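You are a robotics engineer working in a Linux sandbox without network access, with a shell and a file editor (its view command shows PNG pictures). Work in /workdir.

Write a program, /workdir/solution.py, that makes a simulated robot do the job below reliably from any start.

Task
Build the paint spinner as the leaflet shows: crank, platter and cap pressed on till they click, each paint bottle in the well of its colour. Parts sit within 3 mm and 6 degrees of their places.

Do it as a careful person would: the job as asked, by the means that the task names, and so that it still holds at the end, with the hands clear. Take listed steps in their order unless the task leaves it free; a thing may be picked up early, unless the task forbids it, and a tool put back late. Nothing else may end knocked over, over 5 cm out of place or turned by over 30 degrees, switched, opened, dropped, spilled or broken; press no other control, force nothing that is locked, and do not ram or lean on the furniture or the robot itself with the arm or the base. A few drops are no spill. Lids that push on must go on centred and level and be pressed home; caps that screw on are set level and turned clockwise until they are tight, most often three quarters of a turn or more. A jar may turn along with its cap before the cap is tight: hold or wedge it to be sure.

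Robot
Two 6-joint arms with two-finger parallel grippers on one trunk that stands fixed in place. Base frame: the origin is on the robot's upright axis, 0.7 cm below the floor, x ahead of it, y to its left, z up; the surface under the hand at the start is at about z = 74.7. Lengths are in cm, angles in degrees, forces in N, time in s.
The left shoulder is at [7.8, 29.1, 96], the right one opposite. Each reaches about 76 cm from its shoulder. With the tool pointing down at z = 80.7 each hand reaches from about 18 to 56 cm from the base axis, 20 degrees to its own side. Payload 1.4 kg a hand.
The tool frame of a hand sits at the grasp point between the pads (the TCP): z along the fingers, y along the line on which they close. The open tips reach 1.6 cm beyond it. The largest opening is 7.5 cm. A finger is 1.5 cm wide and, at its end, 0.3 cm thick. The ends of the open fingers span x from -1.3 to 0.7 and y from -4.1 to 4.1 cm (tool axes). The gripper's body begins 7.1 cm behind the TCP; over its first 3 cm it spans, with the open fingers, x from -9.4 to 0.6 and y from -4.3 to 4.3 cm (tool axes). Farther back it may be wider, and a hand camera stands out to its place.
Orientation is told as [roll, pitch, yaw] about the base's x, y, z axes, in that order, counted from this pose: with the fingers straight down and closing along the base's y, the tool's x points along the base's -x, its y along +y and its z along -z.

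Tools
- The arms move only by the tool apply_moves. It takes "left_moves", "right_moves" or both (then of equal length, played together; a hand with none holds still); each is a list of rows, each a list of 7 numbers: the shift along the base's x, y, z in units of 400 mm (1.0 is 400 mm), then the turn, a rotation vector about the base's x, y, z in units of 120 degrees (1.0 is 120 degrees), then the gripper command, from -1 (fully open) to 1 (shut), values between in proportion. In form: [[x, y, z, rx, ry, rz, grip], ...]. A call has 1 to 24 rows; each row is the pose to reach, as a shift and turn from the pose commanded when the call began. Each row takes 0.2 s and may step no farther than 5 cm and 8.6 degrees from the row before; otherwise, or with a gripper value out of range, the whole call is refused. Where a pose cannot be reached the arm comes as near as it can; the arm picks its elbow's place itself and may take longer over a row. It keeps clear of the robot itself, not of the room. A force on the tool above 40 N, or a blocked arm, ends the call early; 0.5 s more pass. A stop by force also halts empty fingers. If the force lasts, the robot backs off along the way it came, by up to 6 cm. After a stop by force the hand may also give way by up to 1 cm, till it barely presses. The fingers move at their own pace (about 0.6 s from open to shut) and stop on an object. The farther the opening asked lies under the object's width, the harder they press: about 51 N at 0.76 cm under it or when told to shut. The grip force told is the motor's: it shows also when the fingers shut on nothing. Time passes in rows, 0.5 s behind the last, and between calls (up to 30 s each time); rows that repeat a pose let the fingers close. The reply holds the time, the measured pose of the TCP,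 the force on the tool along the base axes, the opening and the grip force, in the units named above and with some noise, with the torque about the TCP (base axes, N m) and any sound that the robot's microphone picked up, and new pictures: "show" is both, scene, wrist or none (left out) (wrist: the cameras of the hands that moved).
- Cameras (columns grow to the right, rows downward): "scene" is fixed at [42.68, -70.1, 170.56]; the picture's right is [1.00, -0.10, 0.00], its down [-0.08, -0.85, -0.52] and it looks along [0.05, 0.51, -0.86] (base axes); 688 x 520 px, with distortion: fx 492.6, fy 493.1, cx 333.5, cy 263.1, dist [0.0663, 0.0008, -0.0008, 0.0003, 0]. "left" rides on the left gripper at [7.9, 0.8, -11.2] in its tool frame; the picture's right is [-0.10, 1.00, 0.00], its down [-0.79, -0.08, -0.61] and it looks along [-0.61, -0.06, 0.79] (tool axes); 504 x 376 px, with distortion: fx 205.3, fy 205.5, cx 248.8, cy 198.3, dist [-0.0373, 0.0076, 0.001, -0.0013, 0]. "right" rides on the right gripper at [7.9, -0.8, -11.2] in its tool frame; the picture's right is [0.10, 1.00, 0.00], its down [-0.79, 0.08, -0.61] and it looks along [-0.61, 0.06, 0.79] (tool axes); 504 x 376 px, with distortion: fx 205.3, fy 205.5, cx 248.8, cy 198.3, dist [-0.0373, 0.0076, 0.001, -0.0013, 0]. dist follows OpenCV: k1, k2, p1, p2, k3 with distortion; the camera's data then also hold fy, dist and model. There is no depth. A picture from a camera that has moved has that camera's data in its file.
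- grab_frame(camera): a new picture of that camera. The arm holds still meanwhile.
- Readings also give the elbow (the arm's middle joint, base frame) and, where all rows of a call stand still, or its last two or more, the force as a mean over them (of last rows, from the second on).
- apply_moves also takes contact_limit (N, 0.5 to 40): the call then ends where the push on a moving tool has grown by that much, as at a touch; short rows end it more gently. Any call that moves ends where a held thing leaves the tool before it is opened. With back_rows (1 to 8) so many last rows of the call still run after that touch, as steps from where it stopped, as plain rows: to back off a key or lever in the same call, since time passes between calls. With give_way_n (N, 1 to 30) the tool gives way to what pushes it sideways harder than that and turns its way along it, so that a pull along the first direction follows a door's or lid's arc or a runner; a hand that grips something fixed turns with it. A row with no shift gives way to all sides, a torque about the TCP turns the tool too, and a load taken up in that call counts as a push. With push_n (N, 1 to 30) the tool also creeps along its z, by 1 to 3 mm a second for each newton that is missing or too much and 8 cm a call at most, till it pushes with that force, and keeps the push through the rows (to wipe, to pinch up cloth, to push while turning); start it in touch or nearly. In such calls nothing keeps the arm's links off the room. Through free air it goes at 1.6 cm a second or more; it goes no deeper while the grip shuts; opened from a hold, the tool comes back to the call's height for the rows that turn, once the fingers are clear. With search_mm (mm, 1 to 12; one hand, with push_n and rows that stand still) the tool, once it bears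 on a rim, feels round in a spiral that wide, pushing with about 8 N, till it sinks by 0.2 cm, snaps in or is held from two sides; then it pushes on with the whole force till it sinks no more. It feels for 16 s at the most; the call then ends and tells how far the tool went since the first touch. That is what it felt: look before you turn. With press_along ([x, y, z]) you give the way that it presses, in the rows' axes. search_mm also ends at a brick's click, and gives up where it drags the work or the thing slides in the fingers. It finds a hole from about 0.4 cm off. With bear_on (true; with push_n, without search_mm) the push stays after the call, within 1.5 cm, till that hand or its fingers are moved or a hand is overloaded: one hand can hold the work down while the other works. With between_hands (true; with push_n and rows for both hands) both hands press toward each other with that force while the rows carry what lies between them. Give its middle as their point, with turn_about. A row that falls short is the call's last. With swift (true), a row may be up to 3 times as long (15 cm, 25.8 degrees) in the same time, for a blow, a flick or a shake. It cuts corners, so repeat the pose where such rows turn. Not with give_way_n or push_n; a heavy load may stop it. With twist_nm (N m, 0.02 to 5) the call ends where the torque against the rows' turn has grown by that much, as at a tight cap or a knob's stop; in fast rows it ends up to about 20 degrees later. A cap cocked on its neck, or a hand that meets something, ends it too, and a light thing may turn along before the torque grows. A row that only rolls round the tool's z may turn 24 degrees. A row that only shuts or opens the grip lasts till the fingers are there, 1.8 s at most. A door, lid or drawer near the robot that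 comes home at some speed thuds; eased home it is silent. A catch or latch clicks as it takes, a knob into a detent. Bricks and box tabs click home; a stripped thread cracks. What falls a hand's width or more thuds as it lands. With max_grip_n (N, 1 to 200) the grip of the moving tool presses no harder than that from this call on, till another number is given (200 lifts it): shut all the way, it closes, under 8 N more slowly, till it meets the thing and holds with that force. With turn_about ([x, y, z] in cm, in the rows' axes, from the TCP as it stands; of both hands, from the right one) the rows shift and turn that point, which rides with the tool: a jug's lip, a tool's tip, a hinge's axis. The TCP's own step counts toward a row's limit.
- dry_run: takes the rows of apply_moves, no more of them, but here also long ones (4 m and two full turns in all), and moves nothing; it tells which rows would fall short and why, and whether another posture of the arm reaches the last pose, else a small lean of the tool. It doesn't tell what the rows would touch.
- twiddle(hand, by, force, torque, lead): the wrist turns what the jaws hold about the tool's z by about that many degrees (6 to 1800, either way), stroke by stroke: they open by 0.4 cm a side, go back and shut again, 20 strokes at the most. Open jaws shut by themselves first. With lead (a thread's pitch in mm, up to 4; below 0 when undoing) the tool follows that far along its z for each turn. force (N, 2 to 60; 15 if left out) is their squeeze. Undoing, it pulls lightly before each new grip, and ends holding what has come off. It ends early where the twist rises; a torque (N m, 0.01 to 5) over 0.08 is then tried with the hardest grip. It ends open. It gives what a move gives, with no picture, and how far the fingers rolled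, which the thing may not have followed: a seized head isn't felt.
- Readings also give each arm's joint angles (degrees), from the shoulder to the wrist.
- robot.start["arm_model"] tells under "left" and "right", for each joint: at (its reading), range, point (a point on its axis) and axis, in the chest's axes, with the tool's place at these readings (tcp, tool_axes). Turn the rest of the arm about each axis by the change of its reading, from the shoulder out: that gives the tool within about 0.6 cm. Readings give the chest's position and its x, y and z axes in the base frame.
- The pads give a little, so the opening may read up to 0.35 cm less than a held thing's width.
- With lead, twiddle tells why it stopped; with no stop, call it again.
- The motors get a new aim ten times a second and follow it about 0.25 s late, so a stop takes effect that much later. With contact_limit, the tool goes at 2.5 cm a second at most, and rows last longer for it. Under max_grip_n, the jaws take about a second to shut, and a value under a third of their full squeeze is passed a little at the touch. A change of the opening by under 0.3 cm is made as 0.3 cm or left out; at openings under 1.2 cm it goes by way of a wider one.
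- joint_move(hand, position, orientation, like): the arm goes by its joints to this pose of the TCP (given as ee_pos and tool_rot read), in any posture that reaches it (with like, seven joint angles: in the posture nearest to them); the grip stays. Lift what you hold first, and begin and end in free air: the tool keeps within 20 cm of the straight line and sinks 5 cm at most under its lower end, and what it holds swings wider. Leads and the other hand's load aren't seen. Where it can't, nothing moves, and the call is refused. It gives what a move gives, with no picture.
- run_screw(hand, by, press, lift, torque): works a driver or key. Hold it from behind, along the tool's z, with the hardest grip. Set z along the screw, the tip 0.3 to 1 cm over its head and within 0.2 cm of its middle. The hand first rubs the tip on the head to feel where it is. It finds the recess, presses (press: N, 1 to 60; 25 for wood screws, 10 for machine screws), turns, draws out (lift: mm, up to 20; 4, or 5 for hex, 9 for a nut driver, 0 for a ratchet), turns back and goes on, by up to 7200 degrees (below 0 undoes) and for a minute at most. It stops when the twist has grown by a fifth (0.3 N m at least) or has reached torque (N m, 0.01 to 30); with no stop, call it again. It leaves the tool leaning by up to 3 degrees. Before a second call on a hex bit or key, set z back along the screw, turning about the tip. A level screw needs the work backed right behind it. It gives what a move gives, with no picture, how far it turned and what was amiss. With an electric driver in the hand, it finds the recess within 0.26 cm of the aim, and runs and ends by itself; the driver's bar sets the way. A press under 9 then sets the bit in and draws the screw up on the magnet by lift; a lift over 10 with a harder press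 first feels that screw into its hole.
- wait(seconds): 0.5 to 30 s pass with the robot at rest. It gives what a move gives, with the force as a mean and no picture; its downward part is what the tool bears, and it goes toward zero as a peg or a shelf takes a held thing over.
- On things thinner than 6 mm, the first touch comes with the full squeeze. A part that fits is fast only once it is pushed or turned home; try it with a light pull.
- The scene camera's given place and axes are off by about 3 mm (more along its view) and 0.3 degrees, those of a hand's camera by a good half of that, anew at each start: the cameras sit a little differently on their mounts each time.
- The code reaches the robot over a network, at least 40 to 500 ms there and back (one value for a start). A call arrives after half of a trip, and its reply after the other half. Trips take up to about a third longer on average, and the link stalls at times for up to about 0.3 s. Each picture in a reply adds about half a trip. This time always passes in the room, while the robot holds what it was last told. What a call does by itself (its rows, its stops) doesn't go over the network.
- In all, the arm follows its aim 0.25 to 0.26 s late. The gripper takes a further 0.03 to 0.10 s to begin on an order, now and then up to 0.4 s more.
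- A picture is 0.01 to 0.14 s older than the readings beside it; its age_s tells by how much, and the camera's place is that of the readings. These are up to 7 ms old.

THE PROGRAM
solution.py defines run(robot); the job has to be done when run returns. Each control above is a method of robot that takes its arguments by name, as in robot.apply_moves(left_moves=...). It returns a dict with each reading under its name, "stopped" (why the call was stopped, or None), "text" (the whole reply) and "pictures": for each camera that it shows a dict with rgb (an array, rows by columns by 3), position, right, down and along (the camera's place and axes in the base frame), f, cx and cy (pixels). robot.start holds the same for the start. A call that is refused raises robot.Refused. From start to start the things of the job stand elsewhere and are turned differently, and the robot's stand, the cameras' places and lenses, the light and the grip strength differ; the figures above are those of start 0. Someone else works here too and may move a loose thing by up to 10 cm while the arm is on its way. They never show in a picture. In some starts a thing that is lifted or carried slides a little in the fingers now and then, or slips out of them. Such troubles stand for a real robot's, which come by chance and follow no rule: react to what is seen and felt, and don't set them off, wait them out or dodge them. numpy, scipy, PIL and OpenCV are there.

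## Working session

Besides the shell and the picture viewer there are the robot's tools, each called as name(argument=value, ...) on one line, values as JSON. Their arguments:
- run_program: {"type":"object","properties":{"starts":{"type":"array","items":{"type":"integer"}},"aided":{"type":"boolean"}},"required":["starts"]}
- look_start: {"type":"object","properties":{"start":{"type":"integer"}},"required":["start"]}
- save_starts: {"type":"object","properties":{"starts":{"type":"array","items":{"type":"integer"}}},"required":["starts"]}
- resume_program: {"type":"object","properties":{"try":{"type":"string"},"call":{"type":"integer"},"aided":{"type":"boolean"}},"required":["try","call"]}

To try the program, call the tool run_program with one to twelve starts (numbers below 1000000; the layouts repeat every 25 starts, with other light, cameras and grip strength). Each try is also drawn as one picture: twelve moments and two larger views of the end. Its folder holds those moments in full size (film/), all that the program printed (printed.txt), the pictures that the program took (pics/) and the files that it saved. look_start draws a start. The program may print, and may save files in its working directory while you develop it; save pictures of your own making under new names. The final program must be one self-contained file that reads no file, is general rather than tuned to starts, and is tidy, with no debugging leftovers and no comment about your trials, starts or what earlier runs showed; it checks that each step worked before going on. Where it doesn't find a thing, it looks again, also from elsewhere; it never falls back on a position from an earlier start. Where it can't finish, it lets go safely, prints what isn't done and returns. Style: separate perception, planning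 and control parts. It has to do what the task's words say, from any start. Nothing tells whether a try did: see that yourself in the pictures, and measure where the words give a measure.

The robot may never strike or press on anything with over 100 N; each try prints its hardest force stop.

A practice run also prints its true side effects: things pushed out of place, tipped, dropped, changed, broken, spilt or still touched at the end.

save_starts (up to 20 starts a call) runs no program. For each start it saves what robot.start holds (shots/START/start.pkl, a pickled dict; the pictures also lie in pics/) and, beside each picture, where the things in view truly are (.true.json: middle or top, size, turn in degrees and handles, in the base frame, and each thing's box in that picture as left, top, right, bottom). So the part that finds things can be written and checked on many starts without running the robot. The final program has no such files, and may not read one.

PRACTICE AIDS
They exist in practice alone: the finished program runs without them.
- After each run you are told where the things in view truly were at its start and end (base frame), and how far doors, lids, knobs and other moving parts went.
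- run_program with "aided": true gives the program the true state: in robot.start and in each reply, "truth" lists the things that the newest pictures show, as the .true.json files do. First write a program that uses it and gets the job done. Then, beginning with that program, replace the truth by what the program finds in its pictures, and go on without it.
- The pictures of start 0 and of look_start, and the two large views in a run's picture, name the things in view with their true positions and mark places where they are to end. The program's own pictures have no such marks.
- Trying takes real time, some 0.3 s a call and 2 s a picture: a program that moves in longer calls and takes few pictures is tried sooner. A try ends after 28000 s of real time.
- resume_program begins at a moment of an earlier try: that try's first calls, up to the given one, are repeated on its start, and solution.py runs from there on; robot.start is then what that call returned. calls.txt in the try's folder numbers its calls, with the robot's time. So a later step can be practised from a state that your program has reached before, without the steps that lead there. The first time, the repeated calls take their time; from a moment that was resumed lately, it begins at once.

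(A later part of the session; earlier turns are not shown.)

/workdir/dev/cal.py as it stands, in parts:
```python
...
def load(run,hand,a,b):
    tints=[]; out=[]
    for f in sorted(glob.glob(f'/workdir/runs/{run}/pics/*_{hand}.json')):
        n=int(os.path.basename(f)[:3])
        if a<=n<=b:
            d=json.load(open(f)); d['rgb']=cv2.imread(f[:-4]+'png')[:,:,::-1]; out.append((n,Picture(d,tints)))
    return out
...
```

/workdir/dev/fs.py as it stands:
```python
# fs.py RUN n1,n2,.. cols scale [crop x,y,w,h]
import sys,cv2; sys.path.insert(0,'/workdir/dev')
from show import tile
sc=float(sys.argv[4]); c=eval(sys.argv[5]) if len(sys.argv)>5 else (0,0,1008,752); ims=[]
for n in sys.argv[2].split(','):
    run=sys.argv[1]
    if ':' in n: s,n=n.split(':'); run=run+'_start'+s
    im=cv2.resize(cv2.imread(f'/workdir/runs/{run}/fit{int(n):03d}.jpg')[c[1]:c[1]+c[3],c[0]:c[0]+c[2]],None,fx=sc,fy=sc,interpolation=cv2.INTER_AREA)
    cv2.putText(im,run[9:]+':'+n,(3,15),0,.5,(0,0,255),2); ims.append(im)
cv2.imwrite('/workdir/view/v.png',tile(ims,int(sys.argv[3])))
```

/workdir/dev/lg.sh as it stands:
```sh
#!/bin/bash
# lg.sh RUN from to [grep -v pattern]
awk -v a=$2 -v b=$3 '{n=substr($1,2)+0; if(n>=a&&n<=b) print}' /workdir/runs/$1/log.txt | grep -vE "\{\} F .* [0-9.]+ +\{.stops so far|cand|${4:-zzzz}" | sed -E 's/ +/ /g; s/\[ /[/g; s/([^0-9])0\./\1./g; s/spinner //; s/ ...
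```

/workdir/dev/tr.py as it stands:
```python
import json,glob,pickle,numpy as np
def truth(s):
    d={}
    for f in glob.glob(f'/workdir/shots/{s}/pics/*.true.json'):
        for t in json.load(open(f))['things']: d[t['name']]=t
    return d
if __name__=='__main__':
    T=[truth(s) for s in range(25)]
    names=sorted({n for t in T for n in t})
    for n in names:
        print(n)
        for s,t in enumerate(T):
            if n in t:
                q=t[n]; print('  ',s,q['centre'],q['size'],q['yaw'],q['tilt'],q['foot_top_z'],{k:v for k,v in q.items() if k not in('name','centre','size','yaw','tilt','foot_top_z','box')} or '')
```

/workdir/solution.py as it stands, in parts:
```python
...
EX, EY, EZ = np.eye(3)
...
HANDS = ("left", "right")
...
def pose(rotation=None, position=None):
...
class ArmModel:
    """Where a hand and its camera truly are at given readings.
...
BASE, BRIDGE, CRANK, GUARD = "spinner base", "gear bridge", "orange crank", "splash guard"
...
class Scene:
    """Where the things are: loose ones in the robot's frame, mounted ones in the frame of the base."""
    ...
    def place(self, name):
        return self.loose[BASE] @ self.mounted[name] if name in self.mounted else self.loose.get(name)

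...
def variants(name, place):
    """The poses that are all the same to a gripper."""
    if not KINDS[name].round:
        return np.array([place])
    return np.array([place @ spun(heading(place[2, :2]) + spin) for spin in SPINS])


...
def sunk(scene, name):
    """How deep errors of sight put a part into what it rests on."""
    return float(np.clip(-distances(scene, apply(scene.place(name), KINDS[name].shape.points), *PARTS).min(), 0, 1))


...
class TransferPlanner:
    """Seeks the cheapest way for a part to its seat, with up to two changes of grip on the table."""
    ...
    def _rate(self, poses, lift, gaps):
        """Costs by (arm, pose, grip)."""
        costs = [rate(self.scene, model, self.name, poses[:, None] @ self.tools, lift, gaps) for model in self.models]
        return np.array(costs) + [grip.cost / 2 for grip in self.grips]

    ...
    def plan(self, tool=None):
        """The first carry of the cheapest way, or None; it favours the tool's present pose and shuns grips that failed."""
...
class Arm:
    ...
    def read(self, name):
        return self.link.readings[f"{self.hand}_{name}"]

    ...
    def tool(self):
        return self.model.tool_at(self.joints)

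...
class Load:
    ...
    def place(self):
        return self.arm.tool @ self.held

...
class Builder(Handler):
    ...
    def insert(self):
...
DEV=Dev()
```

```bash
cd /workdir && dev/lg.sh 028_start10 453 570 "zzz" 200 | grep -E "plan|touch|TROUBLE|spot|track" | head -40; echo; dev/lg.sh 028_start18 132 140; cat dev/t_plan.py
```

```text
[453] fit#195 track yellow paint bottle .97 87 err [-.21 1.08 -.67] tilt 1.2/0 yaw .0
[455] fit#196 track red paint bottle .78 107 err [-.86 .55 -.65] tilt 91.7/91 yaw .0
[455] fit#197 track gear board 1.00 163 err [-.82 .47 -.81] tilt 1.2/0 yaw -.4
[455] touch red paint bottle right 5.00 (array([-28.07, 19.92, 131.15, 24.98, .54, -24.44]), np.float64(43.85223680089658))
[458] fit#198 track red paint bottle .76 124 err [-.98 .62 -.59] tilt 91.5/91 yaw -.0
[458] fit#199 track gear board 1.00 146 err [-.88 .57 -.83] tilt 1.3/0 yaw -.5
[471] fit#200 track red paint bottle .85 105 err [-.84 .72 -.56] tilt 90.4/90 yaw -.0
[471] fit#201 track gear board .99 171 err [-.77 .74 -.78] tilt 1.2/0 yaw -.0
[471] touch red paint bottle right 5.00 (array([-25.05, 21.7 , 128.21, 25.79, 1.97, -7.53]), np.float64(46.78531460154019))
[473] fit#202 track red paint bottle .85 123 err [-.97 .67 -.47] tilt 90.6/90 yaw -.0
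[473] fit#203 track gear board .98 166 err [-.83 .57 -.79] tilt 1.2/0 yaw -.3
[485] fit#204 track red paint bottle .83 109 err [-.78 .71 -.56] tilt 91.4/90 yaw .0
[485] fit#205 track gear board .98 175 err [-.76 .73 -.77] tilt 1.2/0 yaw -.0
[485] touch red paint bottle right 5.00 (array([-24.96, 21.73, 128.09, 25.89, 1.97, -7.61]), np.float64(46.9102017133832))
[487] fit#206 track red paint bottle .81 123 err [-.96 .68 -.4 ] tilt 90.1/90 yaw -.0
[487] fit#207 track gear board .99 164 err [-.81 .58 -.78] tilt 1.2/0 yaw -.3
[498] fit#208 track red paint bottle .82 107 err [-.83 .71 -.63] tilt 91.2/90 yaw -.0
[498] fit#209 track gear board .99 177 err [-.82 .72 -.75] tilt 1.1/0 yaw .0
[498] touch red paint bottle right 5.00 (array([-24.73, 21.88, 128.12, 25.71, 1.95, -7.84]), np.float64(46.881560592614875))
[500] fit#210 track red paint bottle .84 124 err [-1.01 .68 -.48] tilt 90.5/90 yaw .0
[500] fit#211 track gear board .99 168 err [-.9 .58 -.8 ] tilt 1.2/0 yaw -.3
[513] fit#212 track red paint bottle .83 109 err [-.8 .72 -.58] tilt 91.4/90 yaw .0
[513] fit#213 track gear board 1.00 175 err [-.77 .71 -.78] tilt 1.2/0 yaw .0
[513] touch red paint bottle right 5.00 (array([-24.52, 21.74, 128.15, 25.82, 1.93, -8.05]), np.float64(46.84818490103416))
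[515] fit#214 track red paint bottle .84 120 err [-.92 .67 -.54] tilt 90.7/90 yaw .0
[515] fit#215 track gear board .98 164 err [-.83 .59 -.79] tilt 1.2/0 yaw -.2
[526] fit#216 track red paint bottle .84 107 err [-.78 .78 -.57] tilt 91.2/90 yaw .0
[526] fit#217 track gear board .99 175 err [-.76 .77 -.75] tilt 1.2/0 yaw .0
[526] touch red paint bottle right 5.00 (array([-24.21, 21.64, 128.28, 25.79, 1.9 , -8.36]), np.float64(46.715461309237725))
[528] fit#218 track red paint bottle .85 123 err [-.9 .76 -.48] tilt 90.7/90 yaw .0
[528] fit#219 track gear board 1.00 162 err [-.79 .63 -.76] tilt 1.1/0 yaw -.2
[541] fit#220 track red paint bottle .83 106 err [-.8 .73 -.64] tilt 91.5/90 yaw -.0
[541] fit#221 track gear board .99 174 err [-.79 .77 -.77] tilt 1.1/0 yaw .2
[541] touch red paint bottle right 5.00 (array([-23.87, 21.78, 128.29, 25.65, 1.87, -8.69]), np.float64(46.71424345900189))
[543] fit#222 track red paint bottle .85 124 err [-.93 .7 -.51] tilt 91.1/90 yaw -.0
[543] fit#223 track gear board .99 163 err [-.84 .7 -.76] tilt 1.2/0 yaw -.0
[555] fit#224 track red paint bottle .84 107 err [-.68 .74 -.77] tilt 92.0/90 yaw -.0
[555] fit#225 track gear board .99 174 err [-.71 .79 -.75] tilt 1.2/0 yaw .1
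[555] touch red paint bottle right 5.00 (array([-22.52, 22.12, 128.12, 25.46, 2.62, -.08]), np.float64(46.88308957782684))
[557] fit#226 track red paint bottle .86 122 err [-.89 .68 -.54] tilt 90.8/90 yaw -.0

[132] fit#52 base base .87 392 err [.04 -.04 .35] tilt .1/0 yaw -.4
[132] fit#53 track blue gear .97 145 err [.08 -.04 .26] tilt .2/0 yaw -.9
[132] ON BASE [-.08 .05 -.04] .34 140.55 T [-.04 -.02 . ] tilt 0 yaw -122
[132] ===== gear bridge
[134] fit#54 track gear bridge .85 196 err [-.1 -.41 -.04] tilt 3.7/0 yaw 179.5
[134] fit#55 track gear board .99 154 err [-.31 -.36 -.17] tilt .4/0 yaw 179.2
[134] TROUBLE no grip on the gear bridge is in reach
[136] fit#56 track gear bridge .85 184 err [-.18 -.32 -.06] tilt 3.8/0 yaw 179.9
[138] fit#57 track gear bridge .85 191 err [-.23 -.26 -.08] tilt 3.9/0 yaw 179.9
[138] fit#58 track gear board .99 156 err [-.42 -.23 -.25] tilt .5/0 yaw 179.5
[138] TROUBLE no grip on the gear bridge is in reach
[140] fit#59 track gear bridge .85 185 err [-.16 -.29 -.01] tilt 4.0/0 yaw 179.7
import os; os.environ['OPENBLAS_NUM_THREADS']='1'
import sys; sys.path.insert(0,'/workdir/dev')
exec(open('/workdir/solution.py').read())
from tr import truth
DEV.quiet=True
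def scene_of(s,flip=0):
    T=truth(s); sc=Scene(); sc.table=T[BASE]['foot_top_z'][0]
    for n,t in T.items():
        if n not in KINDS: continue
        k=KINDS[n]; st=k.stances[0] if t['tilt']<60 else k.stances[1+flip*(n==CRANK)]
        P=spun(t['yaw'])@st; sc.loose[n]=shifted(P,t['centre']-apply(P,k.shape.middle))
        if t['tilt']<3: sc.loose[n][2,3]=t['foot_top_z'][0]
    return sc
if __name__=='__main__':
  M=[ArmModel(h,pose(None,[7.9,0,-11.2])) for h in HANDS]
  names=eval(sys.argv[1]) if len(sys.argv)>1 else list(JOBS)
  for s in range(25):
    sc=scene_of(s,s%2); o=[]; t0=time.time()
    if len(sys.argv)>2: sc.loose[BASE]=shifted(sc.loose[BASE],eval(sys.argv[2]))
    area=kit_area(sc)
    for n in JOBS:
        if n in sc.loose and n in names:
            p=TransferPlanner(sc,M,n,area).plan()
            o.append('NONE'.ljust(11) if p is None else f"{p.model.hand[0]}{angle_between(p.take[:3,2],-EZ):.0f}{'' if p.rest is None else 'v'} {p.cost:.1f}".ljust(11))
        elif n in names: o.append('-'.ljust(11))
        sc.loose.pop(n,0); sc.mounted[n]=JOBS[n].seat
    print(f'{s:2d}',*o,round(time.time()-t0))
```

```bash
cd /workdir && cat src/f_plan.py src/z_dev.py
```

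```text
# =====================================================================
# Planning: clearance, paths and places to look from
# =====================================================================

CRUISE_HEIGHT, CRUISE_RADIUS = 10.5, 56.0
PARKED = {"left": vec(60, -10, 105, 60, 0, 0), "right": vec(-60, -10, 105, 60, 0, 0)}
TRUNK = Shape(("black", prism(oblong(TRUNK_FRONT, 43), 0, TRUNK_TOP)),
              *[("black", rod(6, TRUNK_TOP, 102, root[:2])) for root in ARM_ROOT.values()])


def distances(scene, cloud, *without):
    """How far points are from the table, the trunk and the things, up to 2 cm; under a thing there is no room."""
    flat = cloud.reshape(-1, 3)
    least = np.minimum(flat[:, 2] - scene.table, 2.0)
    x, y, z = np.ascontiguousarray(flat.T)
    for shape, place in scene.bodies(*without) + [(TRUNK, np.eye(4))]:
        corners = apply(place, shape.points)
        low, high = corners.min(0) - 2, corners.max(0) + 2
        near = np.flatnonzero((x > low[0]) & (x < high[0]) & (y > low[1]) & (y < high[1]) & (z < high[2]))
        local = apply(inv(place), flat[near])
        if place[2, 2] > 0.9:
            local[:, 2] = np.maximum(local[:, 2], 0.07)
        least[near] = np.minimum(least[near], shape.distance(local))
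    return least.reshape(cloud.shape[:-1])


def clearance(scene, tools, points, *without):
    """For each tool pose, the least distance of the given points of the hand."""
    tools = np.asarray(tools)
    return distances(scene, points @ np.swapaxes(tools[..., :3, :3], -1, -2) + tools[..., None, :3, 3], *without).min(-1)


def nearest_joints(model, tool):
    """Joints that reach a pose, or come close to it within their limits."""
    return np.clip(model.joints_for(tool)[0], JOINT_LOW + 1, JOINT_HIGH - 1)


def between(a, b):
    """Joint postures from a (left out) to b, a few degrees apart."""
    return list(np.linspace(a, b, int(abs(b - a).max() / 3) + 2)[1:])


def climb(model, tool, points, floor):
    """Postures that raise the hand till all its points are above a floor, then draw it in."""
    path = [nearest_joints(model, tool)]
    while apply(model.tool_at(path[-1]), points)[:, 2].min() < floor and len(path) < 25:
        tool = shifted(tool, EZ * 1.5)
        path.append(nearest_joints(model, tool))
    outward = model.outward(tool[:3, 3])
    for back in np.arange(2, norm(outward) - CRUISE_RADIUS, 2):
        path.append(nearest_joints(model, shifted(tool, -unit(outward) * back)))
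    return path


def plan_path(scene, model, start, goal, points, *without):
    """Joint postures from one tool pose to another: straight if near and free, else over everything."""
    def room(path):
        return clearance(scene, [model.tool_at(q) for q in path], points, *without)

    path = between(nearest_joints(model, start), nearest_joints(model, goal))
    if norm(difference(start, goal)[0]) < 12 and room(path).min() > 1.2:
        return path
    for extra in (0, 3, 6, 10):
        floor = scene.table + CRUISE_HEIGHT + extra
        up, down = climb(model, start, points, floor), climb(model, goal, points, floor)
        across = between(up[-1], down[-1])
        lowest = min(apply(model.tool_at(q), points)[:, 2].min() for q in across)
        if room(across).min() > 1.2 and lowest > scene.table + CRUISE_HEIGHT - 1:
            break
    return up[1:] + across + down[-2::-1]


def look_pose(model, target, distance, turn=0.0, lean=0.0, floor=0.0):
    """A reachable tool pose whose camera has the target in the free half of its picture, or None."""
    sight, points = rot(EY * -16) @ EZ, hand_points(FULL_OPENING)
    for farther, more in sorted(itertools.product(range(0, 24, 3), range(-20, 50, 5)), key=lambda c: c[0] * 3 + abs(c[1])):
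        rotation = tool_rotation(heading(model.outward(target)) + turn, lean + more)
        tool = pose(rotation, target - rotation @ (model.mount[:3, 3] + sight * (distance + farther)))
        if model.joints_for(tool)[1] > 5 and apply(tool, points)[:, 2].min() > floor:
            return tool
    return None


def survey_poses(model, table, turn):
    """High tool poses from which the hand's camera sees that arm's side of the table."""
    side, poses = (1 if model.hand == "left" else -1), []
    for bearing, radius, height, lean in ((-50, 27, 24, 5), (-12, 48, 23, 22), (25, 48, 23, 22), (25, 27, 24, 5)):
        yaw = side * bearing + turn
        spot = ARM_ROOT[model.hand] * (1, 1, 0) + rot(EZ * yaw) @ vec(radius, 0, table + height)
        poses.append(pose(tool_rotation(yaw, lean), spot))
    return poses


def kit_area(scene):
    """The outline round all that stands on the table: within it there is sure to be table."""
    return cv2.convexHull(np.concatenate([apply(place, shape.points)[:, :2] for shape, place in scene.bodies()]).astype(np.float32))
import pickle, time, os
np.set_printoptions(precision=2, suppress=True, linewidth=200)
class Dev:
    def __init__(s): s.truth={}; s.calls=0; s.t=0; s.n=0; s.f=None; s.t0=time.time(); s.quiet=False
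    def note(s,*a):
        if s.quiet: return
        if s.f is None: s.f=open('log.txt','w')
        print(f'[{s.calls} {s.t:.0f}s]',*[f'{x:.2f}' if isinstance(x,(float,np.floating)) else x for x in a],file=s.f,flush=True)
    def reply(s,args,r):
        if args!='start': s.calls+=1
        s.t=r.get('time',s.t)
        if r.get('pictures'):
            for t in r.get('truth',[]): s.truth[t['name']]=t
        if isinstance(args,dict):
            h='left' if 'left_moves' in args else 'right'; o={k:v for k,v in args.items() if not k.endswith('_moves')}
            extra={k:v for k,v in r.items() if not k.startswith(('left_','right_','chest','left joints','right joints')) and k not in('time','text','pictures','truth','stopped','stops so far')}
            if 'push_n' in o or 'max_grip_n' in o or r['stopped'] or extra: s.note('  .',h[0],len(args[h+'_moves']),np.array(args[h+'_moves'][-1][:3])*40,{k:v for k,v in o.items() if k!='press_along'},'F',r[h+'_ft_force'],'gap',r[h+'_finger_gap'],r[h+'_grasp_force'],(r['stopped'] or '').replace('stopped in ','').replace('the force on the tool changed by as much','FORCE')[:90],{k[:150]:str(v)[:200] for k,v in extra.items() if not k.startswith('stopped')} or '')
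    skip=set()
    def checkpoint(s,b,name):
        if name in s.skip: s.skip.discard(name); return True
        s.note('=====',name)
        s.dump(f'cp{s.calls}',(b.scene.table,b.scene.loose,b.scene.mounted,b.area,b.link.tints,[(a.model.errors,a.model.mount,a.command,a.opening,a.parked) for a in b.arms],s.calls,s.n))
        if name==globals().get('STOP'): raise Trouble('dev stop')
    def resume(s,b):
        if 'CP' not in globals(): return False
        import base64
        b.scene.table,b.scene.loose,b.scene.mounted,b.area,b.link.tints,A,s.calls,s.n=pickle.loads(base64.b64decode(CP)); s.calls+=2
        for a,x in zip(b.arms,A): a.model.errors,a.model.mount,a.command,a.opening,a.parked=x
        s.skip=set(b.scene.mounted); b.done=set(s.skip); b.link.clicks=sum(JOBS[n].snaps for n in s.skip)
        return True
    def dump(s,name,x): pickle.dump(x,open(name+'.pkl','wb'))
    def err(s,name,place):
        t=s.truth.get(name)
        if place is None: return 'MISSING'
        tilt=angle_between(place[:3,2],EZ); c=apply(place,KINDS[name].shape.middle)
        if t is None: return f'at {c} tilt {tilt:.1f}'
        return f"err {c-t['centre']} tilt {tilt:.1f}/{t['tilt']} yaw {wrap(heading(place[:3,0])-t['yaw'],KINDS[name].period or 1e-3):.1f}"
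    def compare(s,name,place): s.note('cmp',name,s.err(name,place))
    def rel(s,name):
        if name not in s.truth or BASE not in s.truth: return ''
        b=s.truth[BASE]; t=s.truth[name]; B=pose(rot(EZ*b['yaw']),[*b['centre'][:2],b['foot_top_z'][0]])
        return f"T {apply(inv(B@JOBS[name].seat),[*t['centre'][:2],t['foot_top_z'][0]])} tilt {t['tilt']} yaw {wrap(t['yaw']-b['yaw']):.0f}"
    def fit(s,tag,view,name,fit):
        if s.quiet: return
        s.n+=1; s.note(f'fit#{s.n}',tag,name,fit.support,fit.count,s.err(name,fit.place))
        P=view.picture; k=2; im=cv2.resize(P.rgb[:,:,::-1].astype(np.uint8),None,fx=k,fy=k,interpolation=cv2.INTER_CUBIC)
        pts,n,c=view.outline(KINDS[name].shape,fit.place); px=P.project(apply(view.into@fit.place,pts))
        if len(pts):
            off,cl=view.find_edges(px,n,c,3)
            for q,o,w in zip(px,off,cl):
                cv2.circle(im,tuple(int(v*16) for v in ((q+.5)*k-.5)),16,(0,255,0) if w>.3 and abs(o)<1 else (255,0,255) if w>.3 else (255,255,0),-1,cv2.LINE_AA,4)
        im=np.ascontiguousarray(im[::-1,::-1]); cv2.putText(im,f'{s.n} {tag} {name} {fit.support:.2f}',(5,745),0,1,(0,0,255),2)
        cv2.imwrite(f'fit{s.n:03d}.jpg',im)
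DEV=Dev()
```

```bash
cd /workdir && cat > dev/cpl.py <<'E'
import os; os.environ['OPENBLAS_NUM_THREADS']='1'
import sys; sys.path.insert(0,'/workdir/dev')
exec(open('/workdir/solution.py').read())
DEV.quiet=True
def load_cp(run,call):
    table,loose,mounted,area,tints,A,_,_=pickle.load(open(f'/workdir/runs/{run}/cp{call}.pkl','rb'))
    sc=Scene(); sc.table,sc.loose,sc.mounted=table,loose,mounted
    M=[]
    for h,x in zip(HANDS,A):
        m=ArmModel(h,x[1]); m.errors=x[0]; M.append(m)
    return sc,M,area
E
cat > /tmp/a.py <<'E'
exec(open('/workdir/dev/cpl.py').read())
for run,call,name in (('028_start18',132,BRIDGE),('028_start10',453,'red paint bottle')):
    sc,M,area=load_cp(run,call)
    P=TransferPlanner(sc,M,name,area); p=P.plan(); print(name,p and p.cost, sc.place(name), 'sunk',sunk(sc,name), sc.table)
    sources=variants(name,sc.place(name))@P.job.lifted
    a=P._rate(pose(None,EZ*sunk(sc,name))@sources,3.0,P.openings).min(1)
    seats=sc.place(BASE)@variants(name,P.job.seat)@P.job.laid
    o=P._rate(seats,P.job.entry+1,[g.width+P.job.room for g in P.grips]).min(1)
    for arm in (0,1):
        for k,g in enumerate(P.grips):
            if np.isfinite(a[arm,k]) and (name!=BRIDGE or abs(g.tool[2,1])<.01) or name==BRIDGE and np.isfinite(o[arm,k]) and abs(g.tool[2,1])<.01 and g.cost<30: print(arm,g.point,g.opening,g.tool[:3,2].round(2),a[arm,k].round(1),o[arm,k].round(1))
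E
python /tmp/a.py | cut -c1-120 | awk 'NR<110'
```

```text
gear bridge None [[  0.    -1.     0.06  41.91]
 [  1.     0.    -0.   -14.04]
 [  0.     0.06   1.    75.54]
 [  0.     0.     0.     1.  ]] sunk 0.5943471856483854 73.92542270698561
0 [-1.    0.    0.28] 6.76 [ 0.34 -0.   -0.94] inf 0.4
0 [-1.    0.    0.28] 6.76 [-0.26  0.   -0.97] inf 1.2
0 [-1.    0.    0.28] 6.76 [ 0.26 -0.   -0.97] inf 0.4
0 [-1.    0.    0.28] 6.76 [-0.17  0.   -0.98] inf 0.4
0 [-1.    0.    0.28] 6.76 [ 0.17 -0.   -0.98] inf 0.4
0 [-1.    0.    0.28] 6.76 [-0.09  0.   -1.  ] inf 0.2
0 [-1.    0.    0.28] 6.76 [ 0.09 -0.   -1.  ] inf 0.4
0 [-1.    0.    0.28] 6.76 [ 0.  0. -1.] inf 0.2
0 [-1.    0.    0.28] 6.76 [ 0.  0. -1.] inf 0.4
0 [-1.    0.    0.28] 6.76 [ 0.09  0.   -1.  ] inf 0.2
0 [-1.    0.    0.28] 6.76 [-0.09  0.   -1.  ] inf 0.5
0 [-1.    0.    0.28] 6.76 [ 0.17  0.   -0.98] inf 0.2
0 [-1.    0.    0.28] 6.76 [-0.17  0.   -0.98] inf 0.7
0 [-1.    0.    0.28] 6.76 [ 0.26  0.   -0.97] inf 0.2
0 [-1.    0.    0.28] 6.76 [-0.26  0.   -0.97] inf 1.1
0 [-1.    0.    0.28] 6.76 [ 0.34  0.   -0.94] inf 0.3
0 [-1.    0.    0.28] 6.76 [-0.34  0.   -0.94] inf 1.7
0 [-1.    0.    0.28] 6.76 [ 0.42  0.   -0.91] inf 0.4
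0 [-1.    0.    0.28] 6.76 [-0.42  0.   -0.91] inf 2.6
0 [-1.    0.    0.28] 6.76 [ 0.5   0.   -0.87] inf 0.6
0 [-1.    0.    0.28] 6.76 [-0.5   0.   -0.87] 0.8 inf
0 [-1.    0.    0.28] 6.76 [ 0.57  0.   -0.82] inf 1.4
0 [-1.    0.    0.28] 6.76 [-0.57  0.   -0.82] 1.4 inf
0 [-1.    0.    0.28] 6.76 [ 0.64  0.   -0.77] inf 3.0
0 [-1.    0.    0.28] 6.76 [-0.64  0.   -0.77] 2.9 inf
0 [-1.    0.    0.28] 6.76 [ 0.71  0.   -0.71] inf 5.4
0 [-1.    0.    0.28] 6.76 [-0.71  0.   -0.71] 5.1 inf
0 [8.5  0.   0.28] 6.76 [ 0.34 -0.   -0.94] inf 2.5
0 [8.5  0.   0.28] 6.76 [ 0.26 -0.   -0.97] inf 2.7
0 [8.5  0.   0.28] 6.76 [ 0.17 -0.   -0.98] inf 2.9
0 [8.5  0.   0.28] 6.76 [ 0.09 -0.   -1.  ] inf 3.4
0 [8.5  0.   0.28] 6.76 [ 0.  0. -1.] inf 3.9
0 [8.5  0.   0.28] 6.76 [ 0.09  0.   -1.  ] inf 3.4
0 [8.5  0.   0.28] 6.76 [-0.09  0.   -1.  ] inf 4.6
0 [8.5  0.   0.28] 6.76 [ 0.17  0.   -0.98] inf 1.7
0 [8.5  0.   0.28] 6.76 [-0.17  0.   -0.98] 1.8 inf
0 [8.5  0.   0.28] 6.76 [ 0.26  0.   -0.97] inf 1.7
0 [8.5  0.   0.28] 6.76 [-0.26  0.   -0.97] 1.7 inf
0 [8.5  0.   0.28] 6.76 [ 0.34  0.   -0.94] inf 1.7
0 [8.5  0.   0.28] 6.76 [-0.34  0.   -0.94] 1.7 inf
0 [8.5  0.   0.28] 6.76 [ 0.42  0.   -0.91] inf 1.8
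0 [8.5  0.   0.28] 6.76 [-0.42  0.   -0.91] 1.8 inf
0 [8.5  0.   0.28] 6.76 [ 0.5   0.   -0.87] inf 2.0
0 [8.5  0.   0.28] 6.76 [-0.5   0.   -0.87] 1.9 inf
0 [8.5  0.   0.28] 6.76 [ 0.57  0.   -0.82] inf 8.4
0 [8.5  0.   0.28] 6.76 [-0.57  0.   -0.82] 2.1 inf
0 [8.5  0.   0.28] 6.76 [-0.64  0.   -0.77] 3.2 inf
0 [8.5  0.   0.28] 6.76 [-0.71  0.   -0.71] 7.8 inf
0 [-1.    0.    0.28] 6.76 [ 0.34 -0.   -0.94] inf 2.4
0 [-1.    0.    0.28] 6.76 [-0.26  0.   -0.97] inf 3.6
0 [-1.    0.    0.28] 6.76 [ 0.26 -0.   -0.97] inf 2.4
0 [-1.    0.    0.28] 6.76 [-0.17  0.   -0.98] inf 2.5
0 [-1.    0.    0.28] 6.76 [ 0.17 -0.   -0.98] inf 2.4
0 [-1.    0.    0.28] 6.76 [-0.09  0.   -1.  ] inf 2.2
0 [-1.    0.    0.28] 6.76 [ 0.09 -0.   -1.  ] inf 2.4
0 [-1.    0.    0.28] 6.76 [ 0.  0. -1.] inf 2.2
0 [-1.    0.    0.28] 6.76 [ 0.  0. -1.] inf 2.4
0 [-1.    0.    0.28] 6.76 [ 0.09  0.   -1.  ] inf 2.2
0 [-1.    0.    0.28] 6.76 [-0.09  0.   -1.  ] inf 2.5
0 [-1.    0.    0.28] 6.76 [ 0.17  0.   -0.98] inf 2.2
0 [-1.    0.    0.28] 6.76 [-0.17  0.   -0.98] inf 2.7
0 [-1.    0.    0.28] 6.76 [ 0.26  0.   -0.97] inf 2.2
0 [-1.    0.    0.28] 6.76 [-0.26  0.   -0.97] inf 3.1
0 [-1.    0.    0.28] 6.76 [ 0.34  0.   -0.94] inf 2.3
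0 [-1.    0.    0.28] 6.76 [-0.34  0.   -0.94] inf 3.7
0 [-1.    0.    0.28] 6.76 [ 0.42  0.   -0.91] inf 2.4
0 [-1.    0.    0.28] 6.76 [-0.42  0.   -0.91] inf 4.7
0 [-1.    0.    0.28] 6.76 [ 0.5   0.   -0.87] inf 2.6
0 [-1.    0.    0.28] 6.76 [-0.5   0.   -0.87] 2.6 inf
0 [-1.    0.    0.28] 6.76 [ 0.57  0.   -0.82] inf 3.4
0 [-1.    0.    0.28] 6.76 [-0.57  0.   -0.82] 3.2 inf
0 [-1.    0.    0.28] 6.76 [ 0.64  0.   -0.77] inf 5.0
0 [-1.    0.    0.28] 6.76 [-0.64  0.   -0.77] 4.7 inf
0 [-1.    0.    0.28] 6.76 [ 0.71  0.   -0.71] inf 7.2
0 [-1.    0.    0.28] 6.76 [-0.71  0.   -0.71] 7.0 inf
1 [-1.    0.    0.28] 6.76 [-0.34  0.   -0.94] 0.2 inf
1 [-1.    0.    0.28] 6.76 [ 0.34 -0.   -0.94] 0.5 inf
1 [-1.    0.    0.28] 6.76 [-0.26  0.   -0.97] 0.2 inf
1 [-1.    0.    0.28] 6.76 [ 0.26 -0.   -0.97] 0.5 inf
1 [-1.    0.    0.28] 6.76 [-0.17  0.   -0.98] 0.2 inf
1 [-1.    0.    0.28] 6.76 [ 0.17 -0.   -0.98] 0.5 inf
1 [-1.    0.    0.28] 6.76 [-0.09  0.   -1.  ] 0.2 inf
1 [-1.    0.    0.28] 6.76 [ 0.09 -0.   -1.  ] 0.8 inf
1 [-1.    0.    0.28] 6.76 [ 0.  0. -1.] 0.2 inf
1 [-1.    0.    0.28] 6.76 [ 0.  0. -1.] 1.1 inf
1 [-1.    0.    0.28] 6.76 [ 0.09  0.   -1.  ] 0.2 inf
1 [-1.    0.    0.28] 6.76 [-0.09  0.   -1.  ] 1.7 inf
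1 [-1.    0.    0.28] 6.76 [ 0.17  0.   -0.98] 0.2 inf
1 [-1.    0.    0.28] 6.76 [-0.17  0.   -0.98] 2.4 inf
1 [-1.    0.    0.28] 6.76 [ 0.26  0.   -0.97] 0.3 inf
1 [-1.    0.    0.28] 6.76 [ 0.34  0.   -0.94] 0.4 inf
1 [-1.    0.    0.28] 6.76 [ 0.42  0.   -0.91] 0.5 inf
1 [-1.    0.    0.28] 6.76 [ 0.5   0.   -0.87] 0.8 inf
1 [-1.    0.    0.28] 6.76 [ 0.57  0.   -0.82] 1.6 inf
1 [-1.    0.    0.28] 6.76 [ 0.64  0.   -0.77] 3.1 inf
1 [-1.    0.    0.28] 6.76 [ 0.71  0.   -0.71] 5.4 inf
1 [8.5  0.   0.28] 6.76 [-0.34  0.   -0.94] 4.4 inf
1 [8.5  0.   0.28] 6.76 [-0.26  0.   -0.97] 2.1 inf
1 [8.5  0.   0.28] 6.76 [-0.17  0.   -0.98] 1.6 inf
1 [8.5  0.   0.28] 6.76 [-0.09  0.   -1.  ] 1.6 inf
1 [8.5  0.   0.28] 6.76 [ 0.  0. -1.] 1.7 inf
1 [8.5  0.   0.28] 6.76 [ 0.09  0.   -1.  ] 1.7 inf
1 [8.5  0.   0.28] 6.76 [ 0.17  0.   -0.98] 1.7 inf
1 [8.5  0.   0.28] 6.76 [ 0.26  0.   -0.97] 1.7 inf
1 [8.5  0.   0.28] 6.76 [ 0.34  0.   -0.94] 1.8 inf
```

```bash
cd /workdir && python dev/fs.py 028 18:54,10:196,10:226 3 0.6
```

```text
(no output)
```

View /workdir/view/v.png

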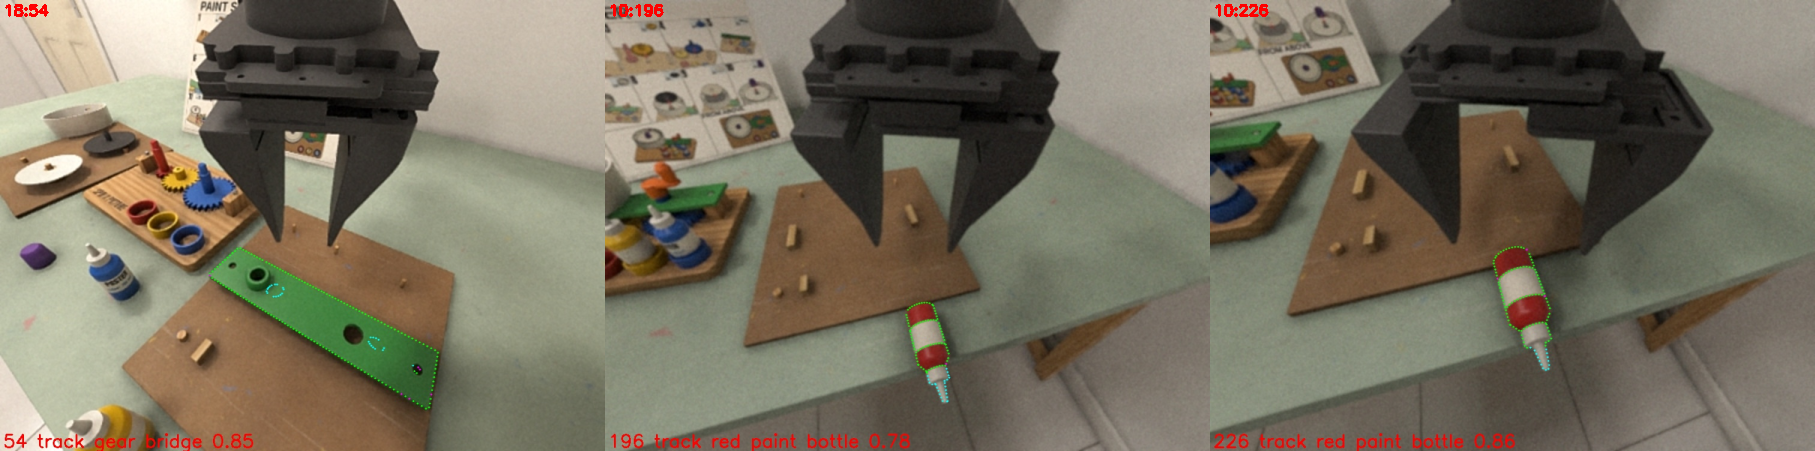

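```bash
cd /workdir && cat src/e_find.py
```

```text
def fit_thing(view, name, expected, sigmas, reaches, pivot=None):
    """Fits one thing of the kit; a gear is tried with its teeth in several places."""
    kind = KINDS[name]
    pivot = pose(None, apply(expected, kind.shape.middle)) if pivot is None else pivot
    fits = [fit_outline([view], kind.shape, expected, pivot, sigmas, reaches)]
    if name in TEETH and 0.25 < fits[0].support < 0.9:
        for turn in (spun(kind.period * share) for share in (-0.25, 0.25, 0.5)):
            fits.append(fit_outline([view], kind.shape, expected @ turn, pivot, sigmas, (4, 3, 2, 2), fits[0].place @ turn))
    return max(fits, key=lambda fit: fit.support)


# =====================================================================
# Perception: finding things and keeping track of them
# =====================================================================

WORKSPACE = (vec(15, -80), vec(88, 80))


def match_template(picture, polygons, colour, slack):
    """Slides painted polygons over the picture: the best score and its shift in pixels."""
    corners = np.concatenate([hull for _, hull in polygons])
    extent = max(np.ptp(corners, axis=0).max(), 4)
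    scale = min(1.5, 48 / extent)
    origin = corners.min(0) - 5 / scale
    size = np.ceil(np.ptp(corners, axis=0) * scale).astype(int) + 11
    labels = np.full(size[::-1], 255, np.uint8)
    for name, hull in polygons:
        cv2.fillConvexPoly(labels, np.rint((hull - origin) * scale * 8).astype(np.int32), COLOUR_INDEX[name], shift=3)
    pad = int(min(slack * scale, 60)) + 14
    warp = np.column_stack([np.eye(2) * scale, pad - origin * scale])

    def share(name, mask):
        window = cv2.warpAffine(picture.chance(name), warp, tuple(map(int, size + 2 * pad)))
        return cv2.matchTemplate(window, mask.astype(np.float32) / np.float32(mask.sum()), cv2.TM_CCORR)

    inside = labels != 255
    around = cv2.dilate(inside.astype(np.uint8), np.ones((9, 9), np.uint8)).astype(bool) & ~inside
    shares = [share(COLOURS[k], labels == k) for k in np.unique(labels[inside]) if COLOURS[k] not in ("steel", "brass")]
    _, score, _, peak = cv2.minMaxLoc(np.mean(shares, axis=0) - share(colour, around))
    return score, (np.array(peak) - pad) / scale


class Scene:
    """Where the things are: loose ones in the robot's frame, mounted ones in the frame of the base."""

    def __init__(self):
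        self.table = ROUGH_TABLE_Z
        self.loose, self.mounted, self.handled, self.cap_pictures = {}, {}, set(), []

    def place(self, name):
        return self.loose[BASE] @ self.mounted[name] if name in self.mounted else self.loose.get(name)

    def bodies(self, *without):
        return [(KINDS[name].shape, self.place(name)) for name in (*self.loose, *self.mounted) if name not in without]

    def view(self, picture, *without):
        return View(picture, picture.camera, picture.hand + self.bodies(*without))

    def assembly(self, picture):
        """The base with the shafts and the bridge on it as one shape, and a view of all else."""
        rigid = [name for name in (*GEARS, BRIDGE) if name in self.mounted]
        solids = [(colour, rings + SEATS[name]) for name in rigid for colour, rings in KINDS[name].shape.solids[name in GEARS:]]
        wheels = [(Shape(KINDS[name].shape.solids[0]), self.place(name)) for name in rigid if name in GEARS]
        return Shape(*KINDS[BASE].shape.solids, *solids), View(picture, picture.camera, picture.hand + wheels + self.bodies(BASE, *rigid))

    def _spot(self, picture, pixel, height):
        """The point at a height above the table that a pixel shows, or None outside the workspace."""
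        eye, ray = picture.camera[:3, 3], picture.camera[:3, :3] @ picture.rays(pixel)[0]
        spot = eye + ray * (self.table + height - eye[2]) / min(ray[2], -1e-3)
        return spot if np.all((spot[:2] > WORKSPACE[0]) & (spot[:2] < WORKSPACE[1])) else None

    def _blobs(self, view, name):
        """Middles and half sizes of the patches of a thing's colour that nothing known explains."""
        kind, picture = KINDS[name], view.picture
        mask = (picture.chance(kind.colour) > 0.5).astype(np.uint8)
        for shape, place in self.bodies(name) + picture.hand:
            for colour, hull in view.polygons(shape, place):
                if colour == kind.colour:
                    cv2.fillConvexPoly(mask, np.rint(hull).astype(np.int32), 0)
        large = kind.colour in ("white", "black", "wood", "green")
        mask = cv2.morphologyEx(mask, cv2.MORPH_OPEN, np.ones((5, 5) if large else (2, 2), np.uint8))
        _, _, stats, middles = cv2.connectedComponentsWithStats(mask)
        blobs = []
        for (_, _, width, height, count), middle in zip(stats[1:], middles[1:]):
            spot = self._spot(picture, middle, 2.0)
            if spot is not None:
                area = count * (apply(view.into, spot)[2] / picture.focal[0]) ** 2
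                if (12 if large else 1) < area < 12 * kind.shape.radius ** 2:
                    blobs.append((area, middle, max(width, height) / 2))
        return [blob[1:] for blob in sorted(blobs, key=lambda blob: -blob[0])[:5]]

    def _floors(self, view, name, pixel):
        """Heights at which a thing seen at a pixel may rest: its usual one, and if it may have fallen, on what lies behind it."""
        floors, ray = [RESTING_HEIGHT.get(name, (0.4,))[0]], view.picture.rays(pixel)
        if name in self.handled:
            nearness = cast_all(view.others[len(view.picture.hand):], ray)[0][0]
            behind = apply(view.camera, ray[0] / nearness)[2] - self.table if nearness else 0.4
            floors += [behind] if abs(behind - floors[0]) > 1.2 else []
        return floors

    def _guesses(self, view, name):
        """Poses in which the thing would cover a patch of its colour, the best first."""
        kind, picture, guesses = KINDS[name], view.picture, []
        if name in BOARDS:
            return self._board_guesses(name)
        turns = np.arange(0, 360, 10 if kind.shape.radius > 10 else 20)
        stances = [spun(turn) @ stance for stance in kind.stances
                   for turn in ([0] if kind.round and abs(stance[2, 2]) > 0.99 else turns)]
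        for middle, slack in self._blobs(view, name):
            for stance, floor in itertools.product(stances, self._floors(view, name, middle)):
                anchor = apply(stance, kind.anchor)
                height = anchor[2] + floor
                spot = self._spot(picture, middle, height)
                polygons = spot is not None and view.polygons(kind.shape, shifted(stance, spot - anchor))
                if polygons:
                    score, shift = match_template(picture, polygons, kind.colour, slack)
                    spot = self._spot(picture, middle + shift, height)
                    if spot is not None and score > 0.3:
                        guesses.append((score, shifted(stance, spot - anchor)))
        return [place for _, place in sorted(guesses, key=lambda guess: -guess[0] - 0.03 * guess[1][2, 2])[:3]]

    def _board_guesses(self, name):
        """A board lies under the part that it holds up, and faces about the same way as the base."""
        part, spot = BOARDS[name]
        if part not in self.loose:
            return []
        under = vec(*self.loose[part][:2, 3], self.table)
        facing = heading(self.loose[BASE if KINDS[part].round else part][:3, 0])
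        return [shifted(spun(facing + turn), under) @ pose(None, -spot) for turn in (0, -12, 12)]

    def find(self, name, pictures, tilt=None):
        """Seeks a thing anywhere in the pictures and notes its pose; tells whether it was found."""
        kind, views = KINDS[name], [self.view(picture, name) for picture in pictures]
        height = RESTING_HEIGHT.get(name, (0.4, 0.5))[1]
        tilt = tilt or (0.3 if name in (BASE, *BOARDS) else 1.0 if name == BRIDGE else 5.0)
        best, best_score = None, 0.0
        for view in views:
            for guess in self._guesses(view, name):
                scale = view.picture.focal[0] / norm(apply(view.into, guess[:3, 3]))
                reach = int(np.clip(scale * kind.shape.radius * 0.25, 4, 18))
                fit = fit_thing(view, name, guess, (2, 2, height, tilt, tilt, 15), (reach, reach // 2 + 2, 3, 2))
                fills = np.array([other.fill(kind.shape, fit.place) for other in views]) if fit.good(0.55) else None
                if fills is None or fills[views.index(view)].min() < 0.4:
                    continue
                fill = np.average(fills[:, 0], weights=fills[:, 1])
                score = fit.support * fill * (1 + 0.05 * math.log(scale * fills[views.index(view), 1] ** 2))
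                score -= 0.03 * ((fit.place[2, 3] - guess[2, 3]) ** 2 + 1 - guess[2, 2])
                DEV.note('cand', name, views.index(view), fit.place[:3, 3], fit.support, fit.count, fill, score)  #DEV
                if fill > 0.5 and score > best_score:
                    best, best_score = (fit.place, view.picture), score
        if best is not None:
            self._note(name, *best, pictures)
        return best is not None

    def _note(self, name, place, picture, pictures=()):
        self.loose[name] = place
        if name == CAP:
            others = [each for each in pictures if each is not picture and self.view(each, CAP).fill(KINDS[CAP].shape, place)[0] > 0.3]
            self.cap_pictures = (self.cap_pictures + others)[-3:] + [picture]
            self.loose[CAP] = self._cap_attitude(place)
            DEV.note('attitude', len(self.cap_pictures), DEV.err(CAP, self.loose[CAP]))  #DEV

    def _cap_attitude(self, place):
        """One outline leaves in doubt which way the cap points; its last few pictures decide together."""
        kind, (*earlier, view) = KINDS[CAP], [self.view(picture, CAP) for picture in self.cap_pictures]
        middle = self._spot(view.picture, view.picture.project(apply(view.into @ place, kind.shape.middle)), 1.6)
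        if middle is None:
            return place
        seeds = [rot(EZ * spin) @ rot(EY * tilt) for tilt, step in ((0, 360), (25, 90), (94, 30), (180, 360)) for spin in range(0, 360, step)]
        fits = [fit_thing(view, CAP, pose(seed, middle - seed @ kind.shape.middle), (1, 1, 0.5, 8, 8, 15), (8, 5, 3, 2, 2)) for seed in seeds]

        def score(fit):
            unrest = abs(angle_between(fit.place[:3, 2], EZ) - vec(0, 94, 180)).min()
            again = [fit_thing(other, CAP, fit.place, (0.4, 0.4, 0.4, 1.5, 1.5, 1.5), (8, 4, 2, 2)) for other in earlier]
            return fit.support + 0.6 * sum(each.support ** 3 for each in again) / max(len(again), 1) - unrest / 500

        return max(sorted(fits, key=lambda fit: -fit.support)[:8], key=score).place

    def track(self, name, picture, expected):
        """Fits a thing near an expected pose; gives the pose, or None if it is not seen there."""
        view, kind = self.view(picture, name), KINDS[name]
        sigmas = (0.6, 0.6, 0.3, 0.5, 0.5, 2) if name in (BASE, BRIDGE, *BOARDS) else (0.6, 0.6, 0.4, 5, 5, 8)
        for reaches in ((12, 7, 4, 2, 2), (6, 4, 3, 2)):
            fit = fit_thing(view, name, expected, sigmas, reaches)
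            if fit.good(0.65, 40) and view.fill(kind.shape, fit.place)[0] > 0.55:
                DEV.fit('track', view, name, fit)  #DEV
                return fit.place
        DEV.fit('lost', view, name, fit)  #DEV
        return None

    def refresh(self, name, picture):
        """Brings a loose thing's pose up to date; tells whether the picture shows the thing."""
        place = self.track(name, picture, self.place(name))
        if place is not None:
            self._note(name, place, picture)
        return place is not None or self.find(name, [picture])

    def refresh_around(self, name, picture):
        """Does so for a thing's neighbours, and for whatever has left its place in the picture."""
        middle = apply(self.place(name), KINDS[name].shape.middle)
        for other in [each for each in self.loose if each != name]:
            shape, place = KINDS[other].shape, self.loose[other]
            fill, seen = self.view(picture, other).fill(shape, place)
            if seen > 0.3 and (fill < 0.4 or shape.distance(apply(inv(place), middle)) < 6):
                self.refresh(other, picture)


# =====================================================================
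# Perception: calibrating an arm from its own pictures
# =====================================================================

ERROR_SIGMAS = vec(10, 1.5, 2, 5, 3, 4, 10, 10, 10, 0.15, 0.15, 0.2)
POSTURE_NOISE = vec(0.1, 0.1, 0.1, 0.2, 0.2, 0.2)


def fit_mount(model, pictures):
    """Corrects the camera's place on the hand by the outline of the open fingers."""
    views = [View(picture, model.mount) for picture in pictures]
    fit = fit_outline(views, fingers_shape(FULL_OPENING), np.eye(4), np.eye(4), (0.3, 0.3, 0.3, 0.05, 0.05, 0.05),
                      (12, 7, 4, 3, 2))
    DEV.note('mount', fit.place[:3, 3], fit.support, (inv(fit.place) @ model.mount)[:3, 3])  #DEV
    if fit.good(0.25):
        model.mount = inv(fit.place) @ model.mount


def fit_errors(model, sightings):
    """Fits the arm's errors to (joints, true camera pose, covariance); gives each sighting's misfit."""
    def misfits(errors):
        return np.concatenate([weight @ np.concatenate(difference(model.tool_at(q, errors), camera @ inv(model.mount)))
                               for (q, camera, _), weight in zip(sightings, weights)] + [errors / ERROR_SIGMAS])

    weights = [np.linalg.inv(np.linalg.cholesky(spread + np.diag(POSTURE_NOISE ** 2))) for _, _, spread in sightings]
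    result = least_squares(misfits, model.errors, loss="soft_l1", f_scale=2.0, x_scale=ERROR_SIGMAS, max_nfev=12)
    model.errors = result.x
    return np.linalg.norm(result.fun[:-12].reshape(-1, 6), axis=1)


def settle_frame(model, sightings, base, level):
    """Takes out of the arm's errors what is an error in the base's pose, and gives that pose.

    The readings of the tool's place are right on average. The height is only touched if level is set.
    """
    base = turned(base, -EZ * model.errors[0], ARM_ROOT[model.hand] + model.errors[6:9])
    model.errors[0] = 0
    drift = np.mean([model.tool_at(q)[:3, 3] - arm_points(model.hand, q)[2][:3, 3] for q, _, _ in sightings], axis=0)
    drift *= (1, 1, level)
    model.errors[6:9] -= drift
    return shifted(base, -drift)
```

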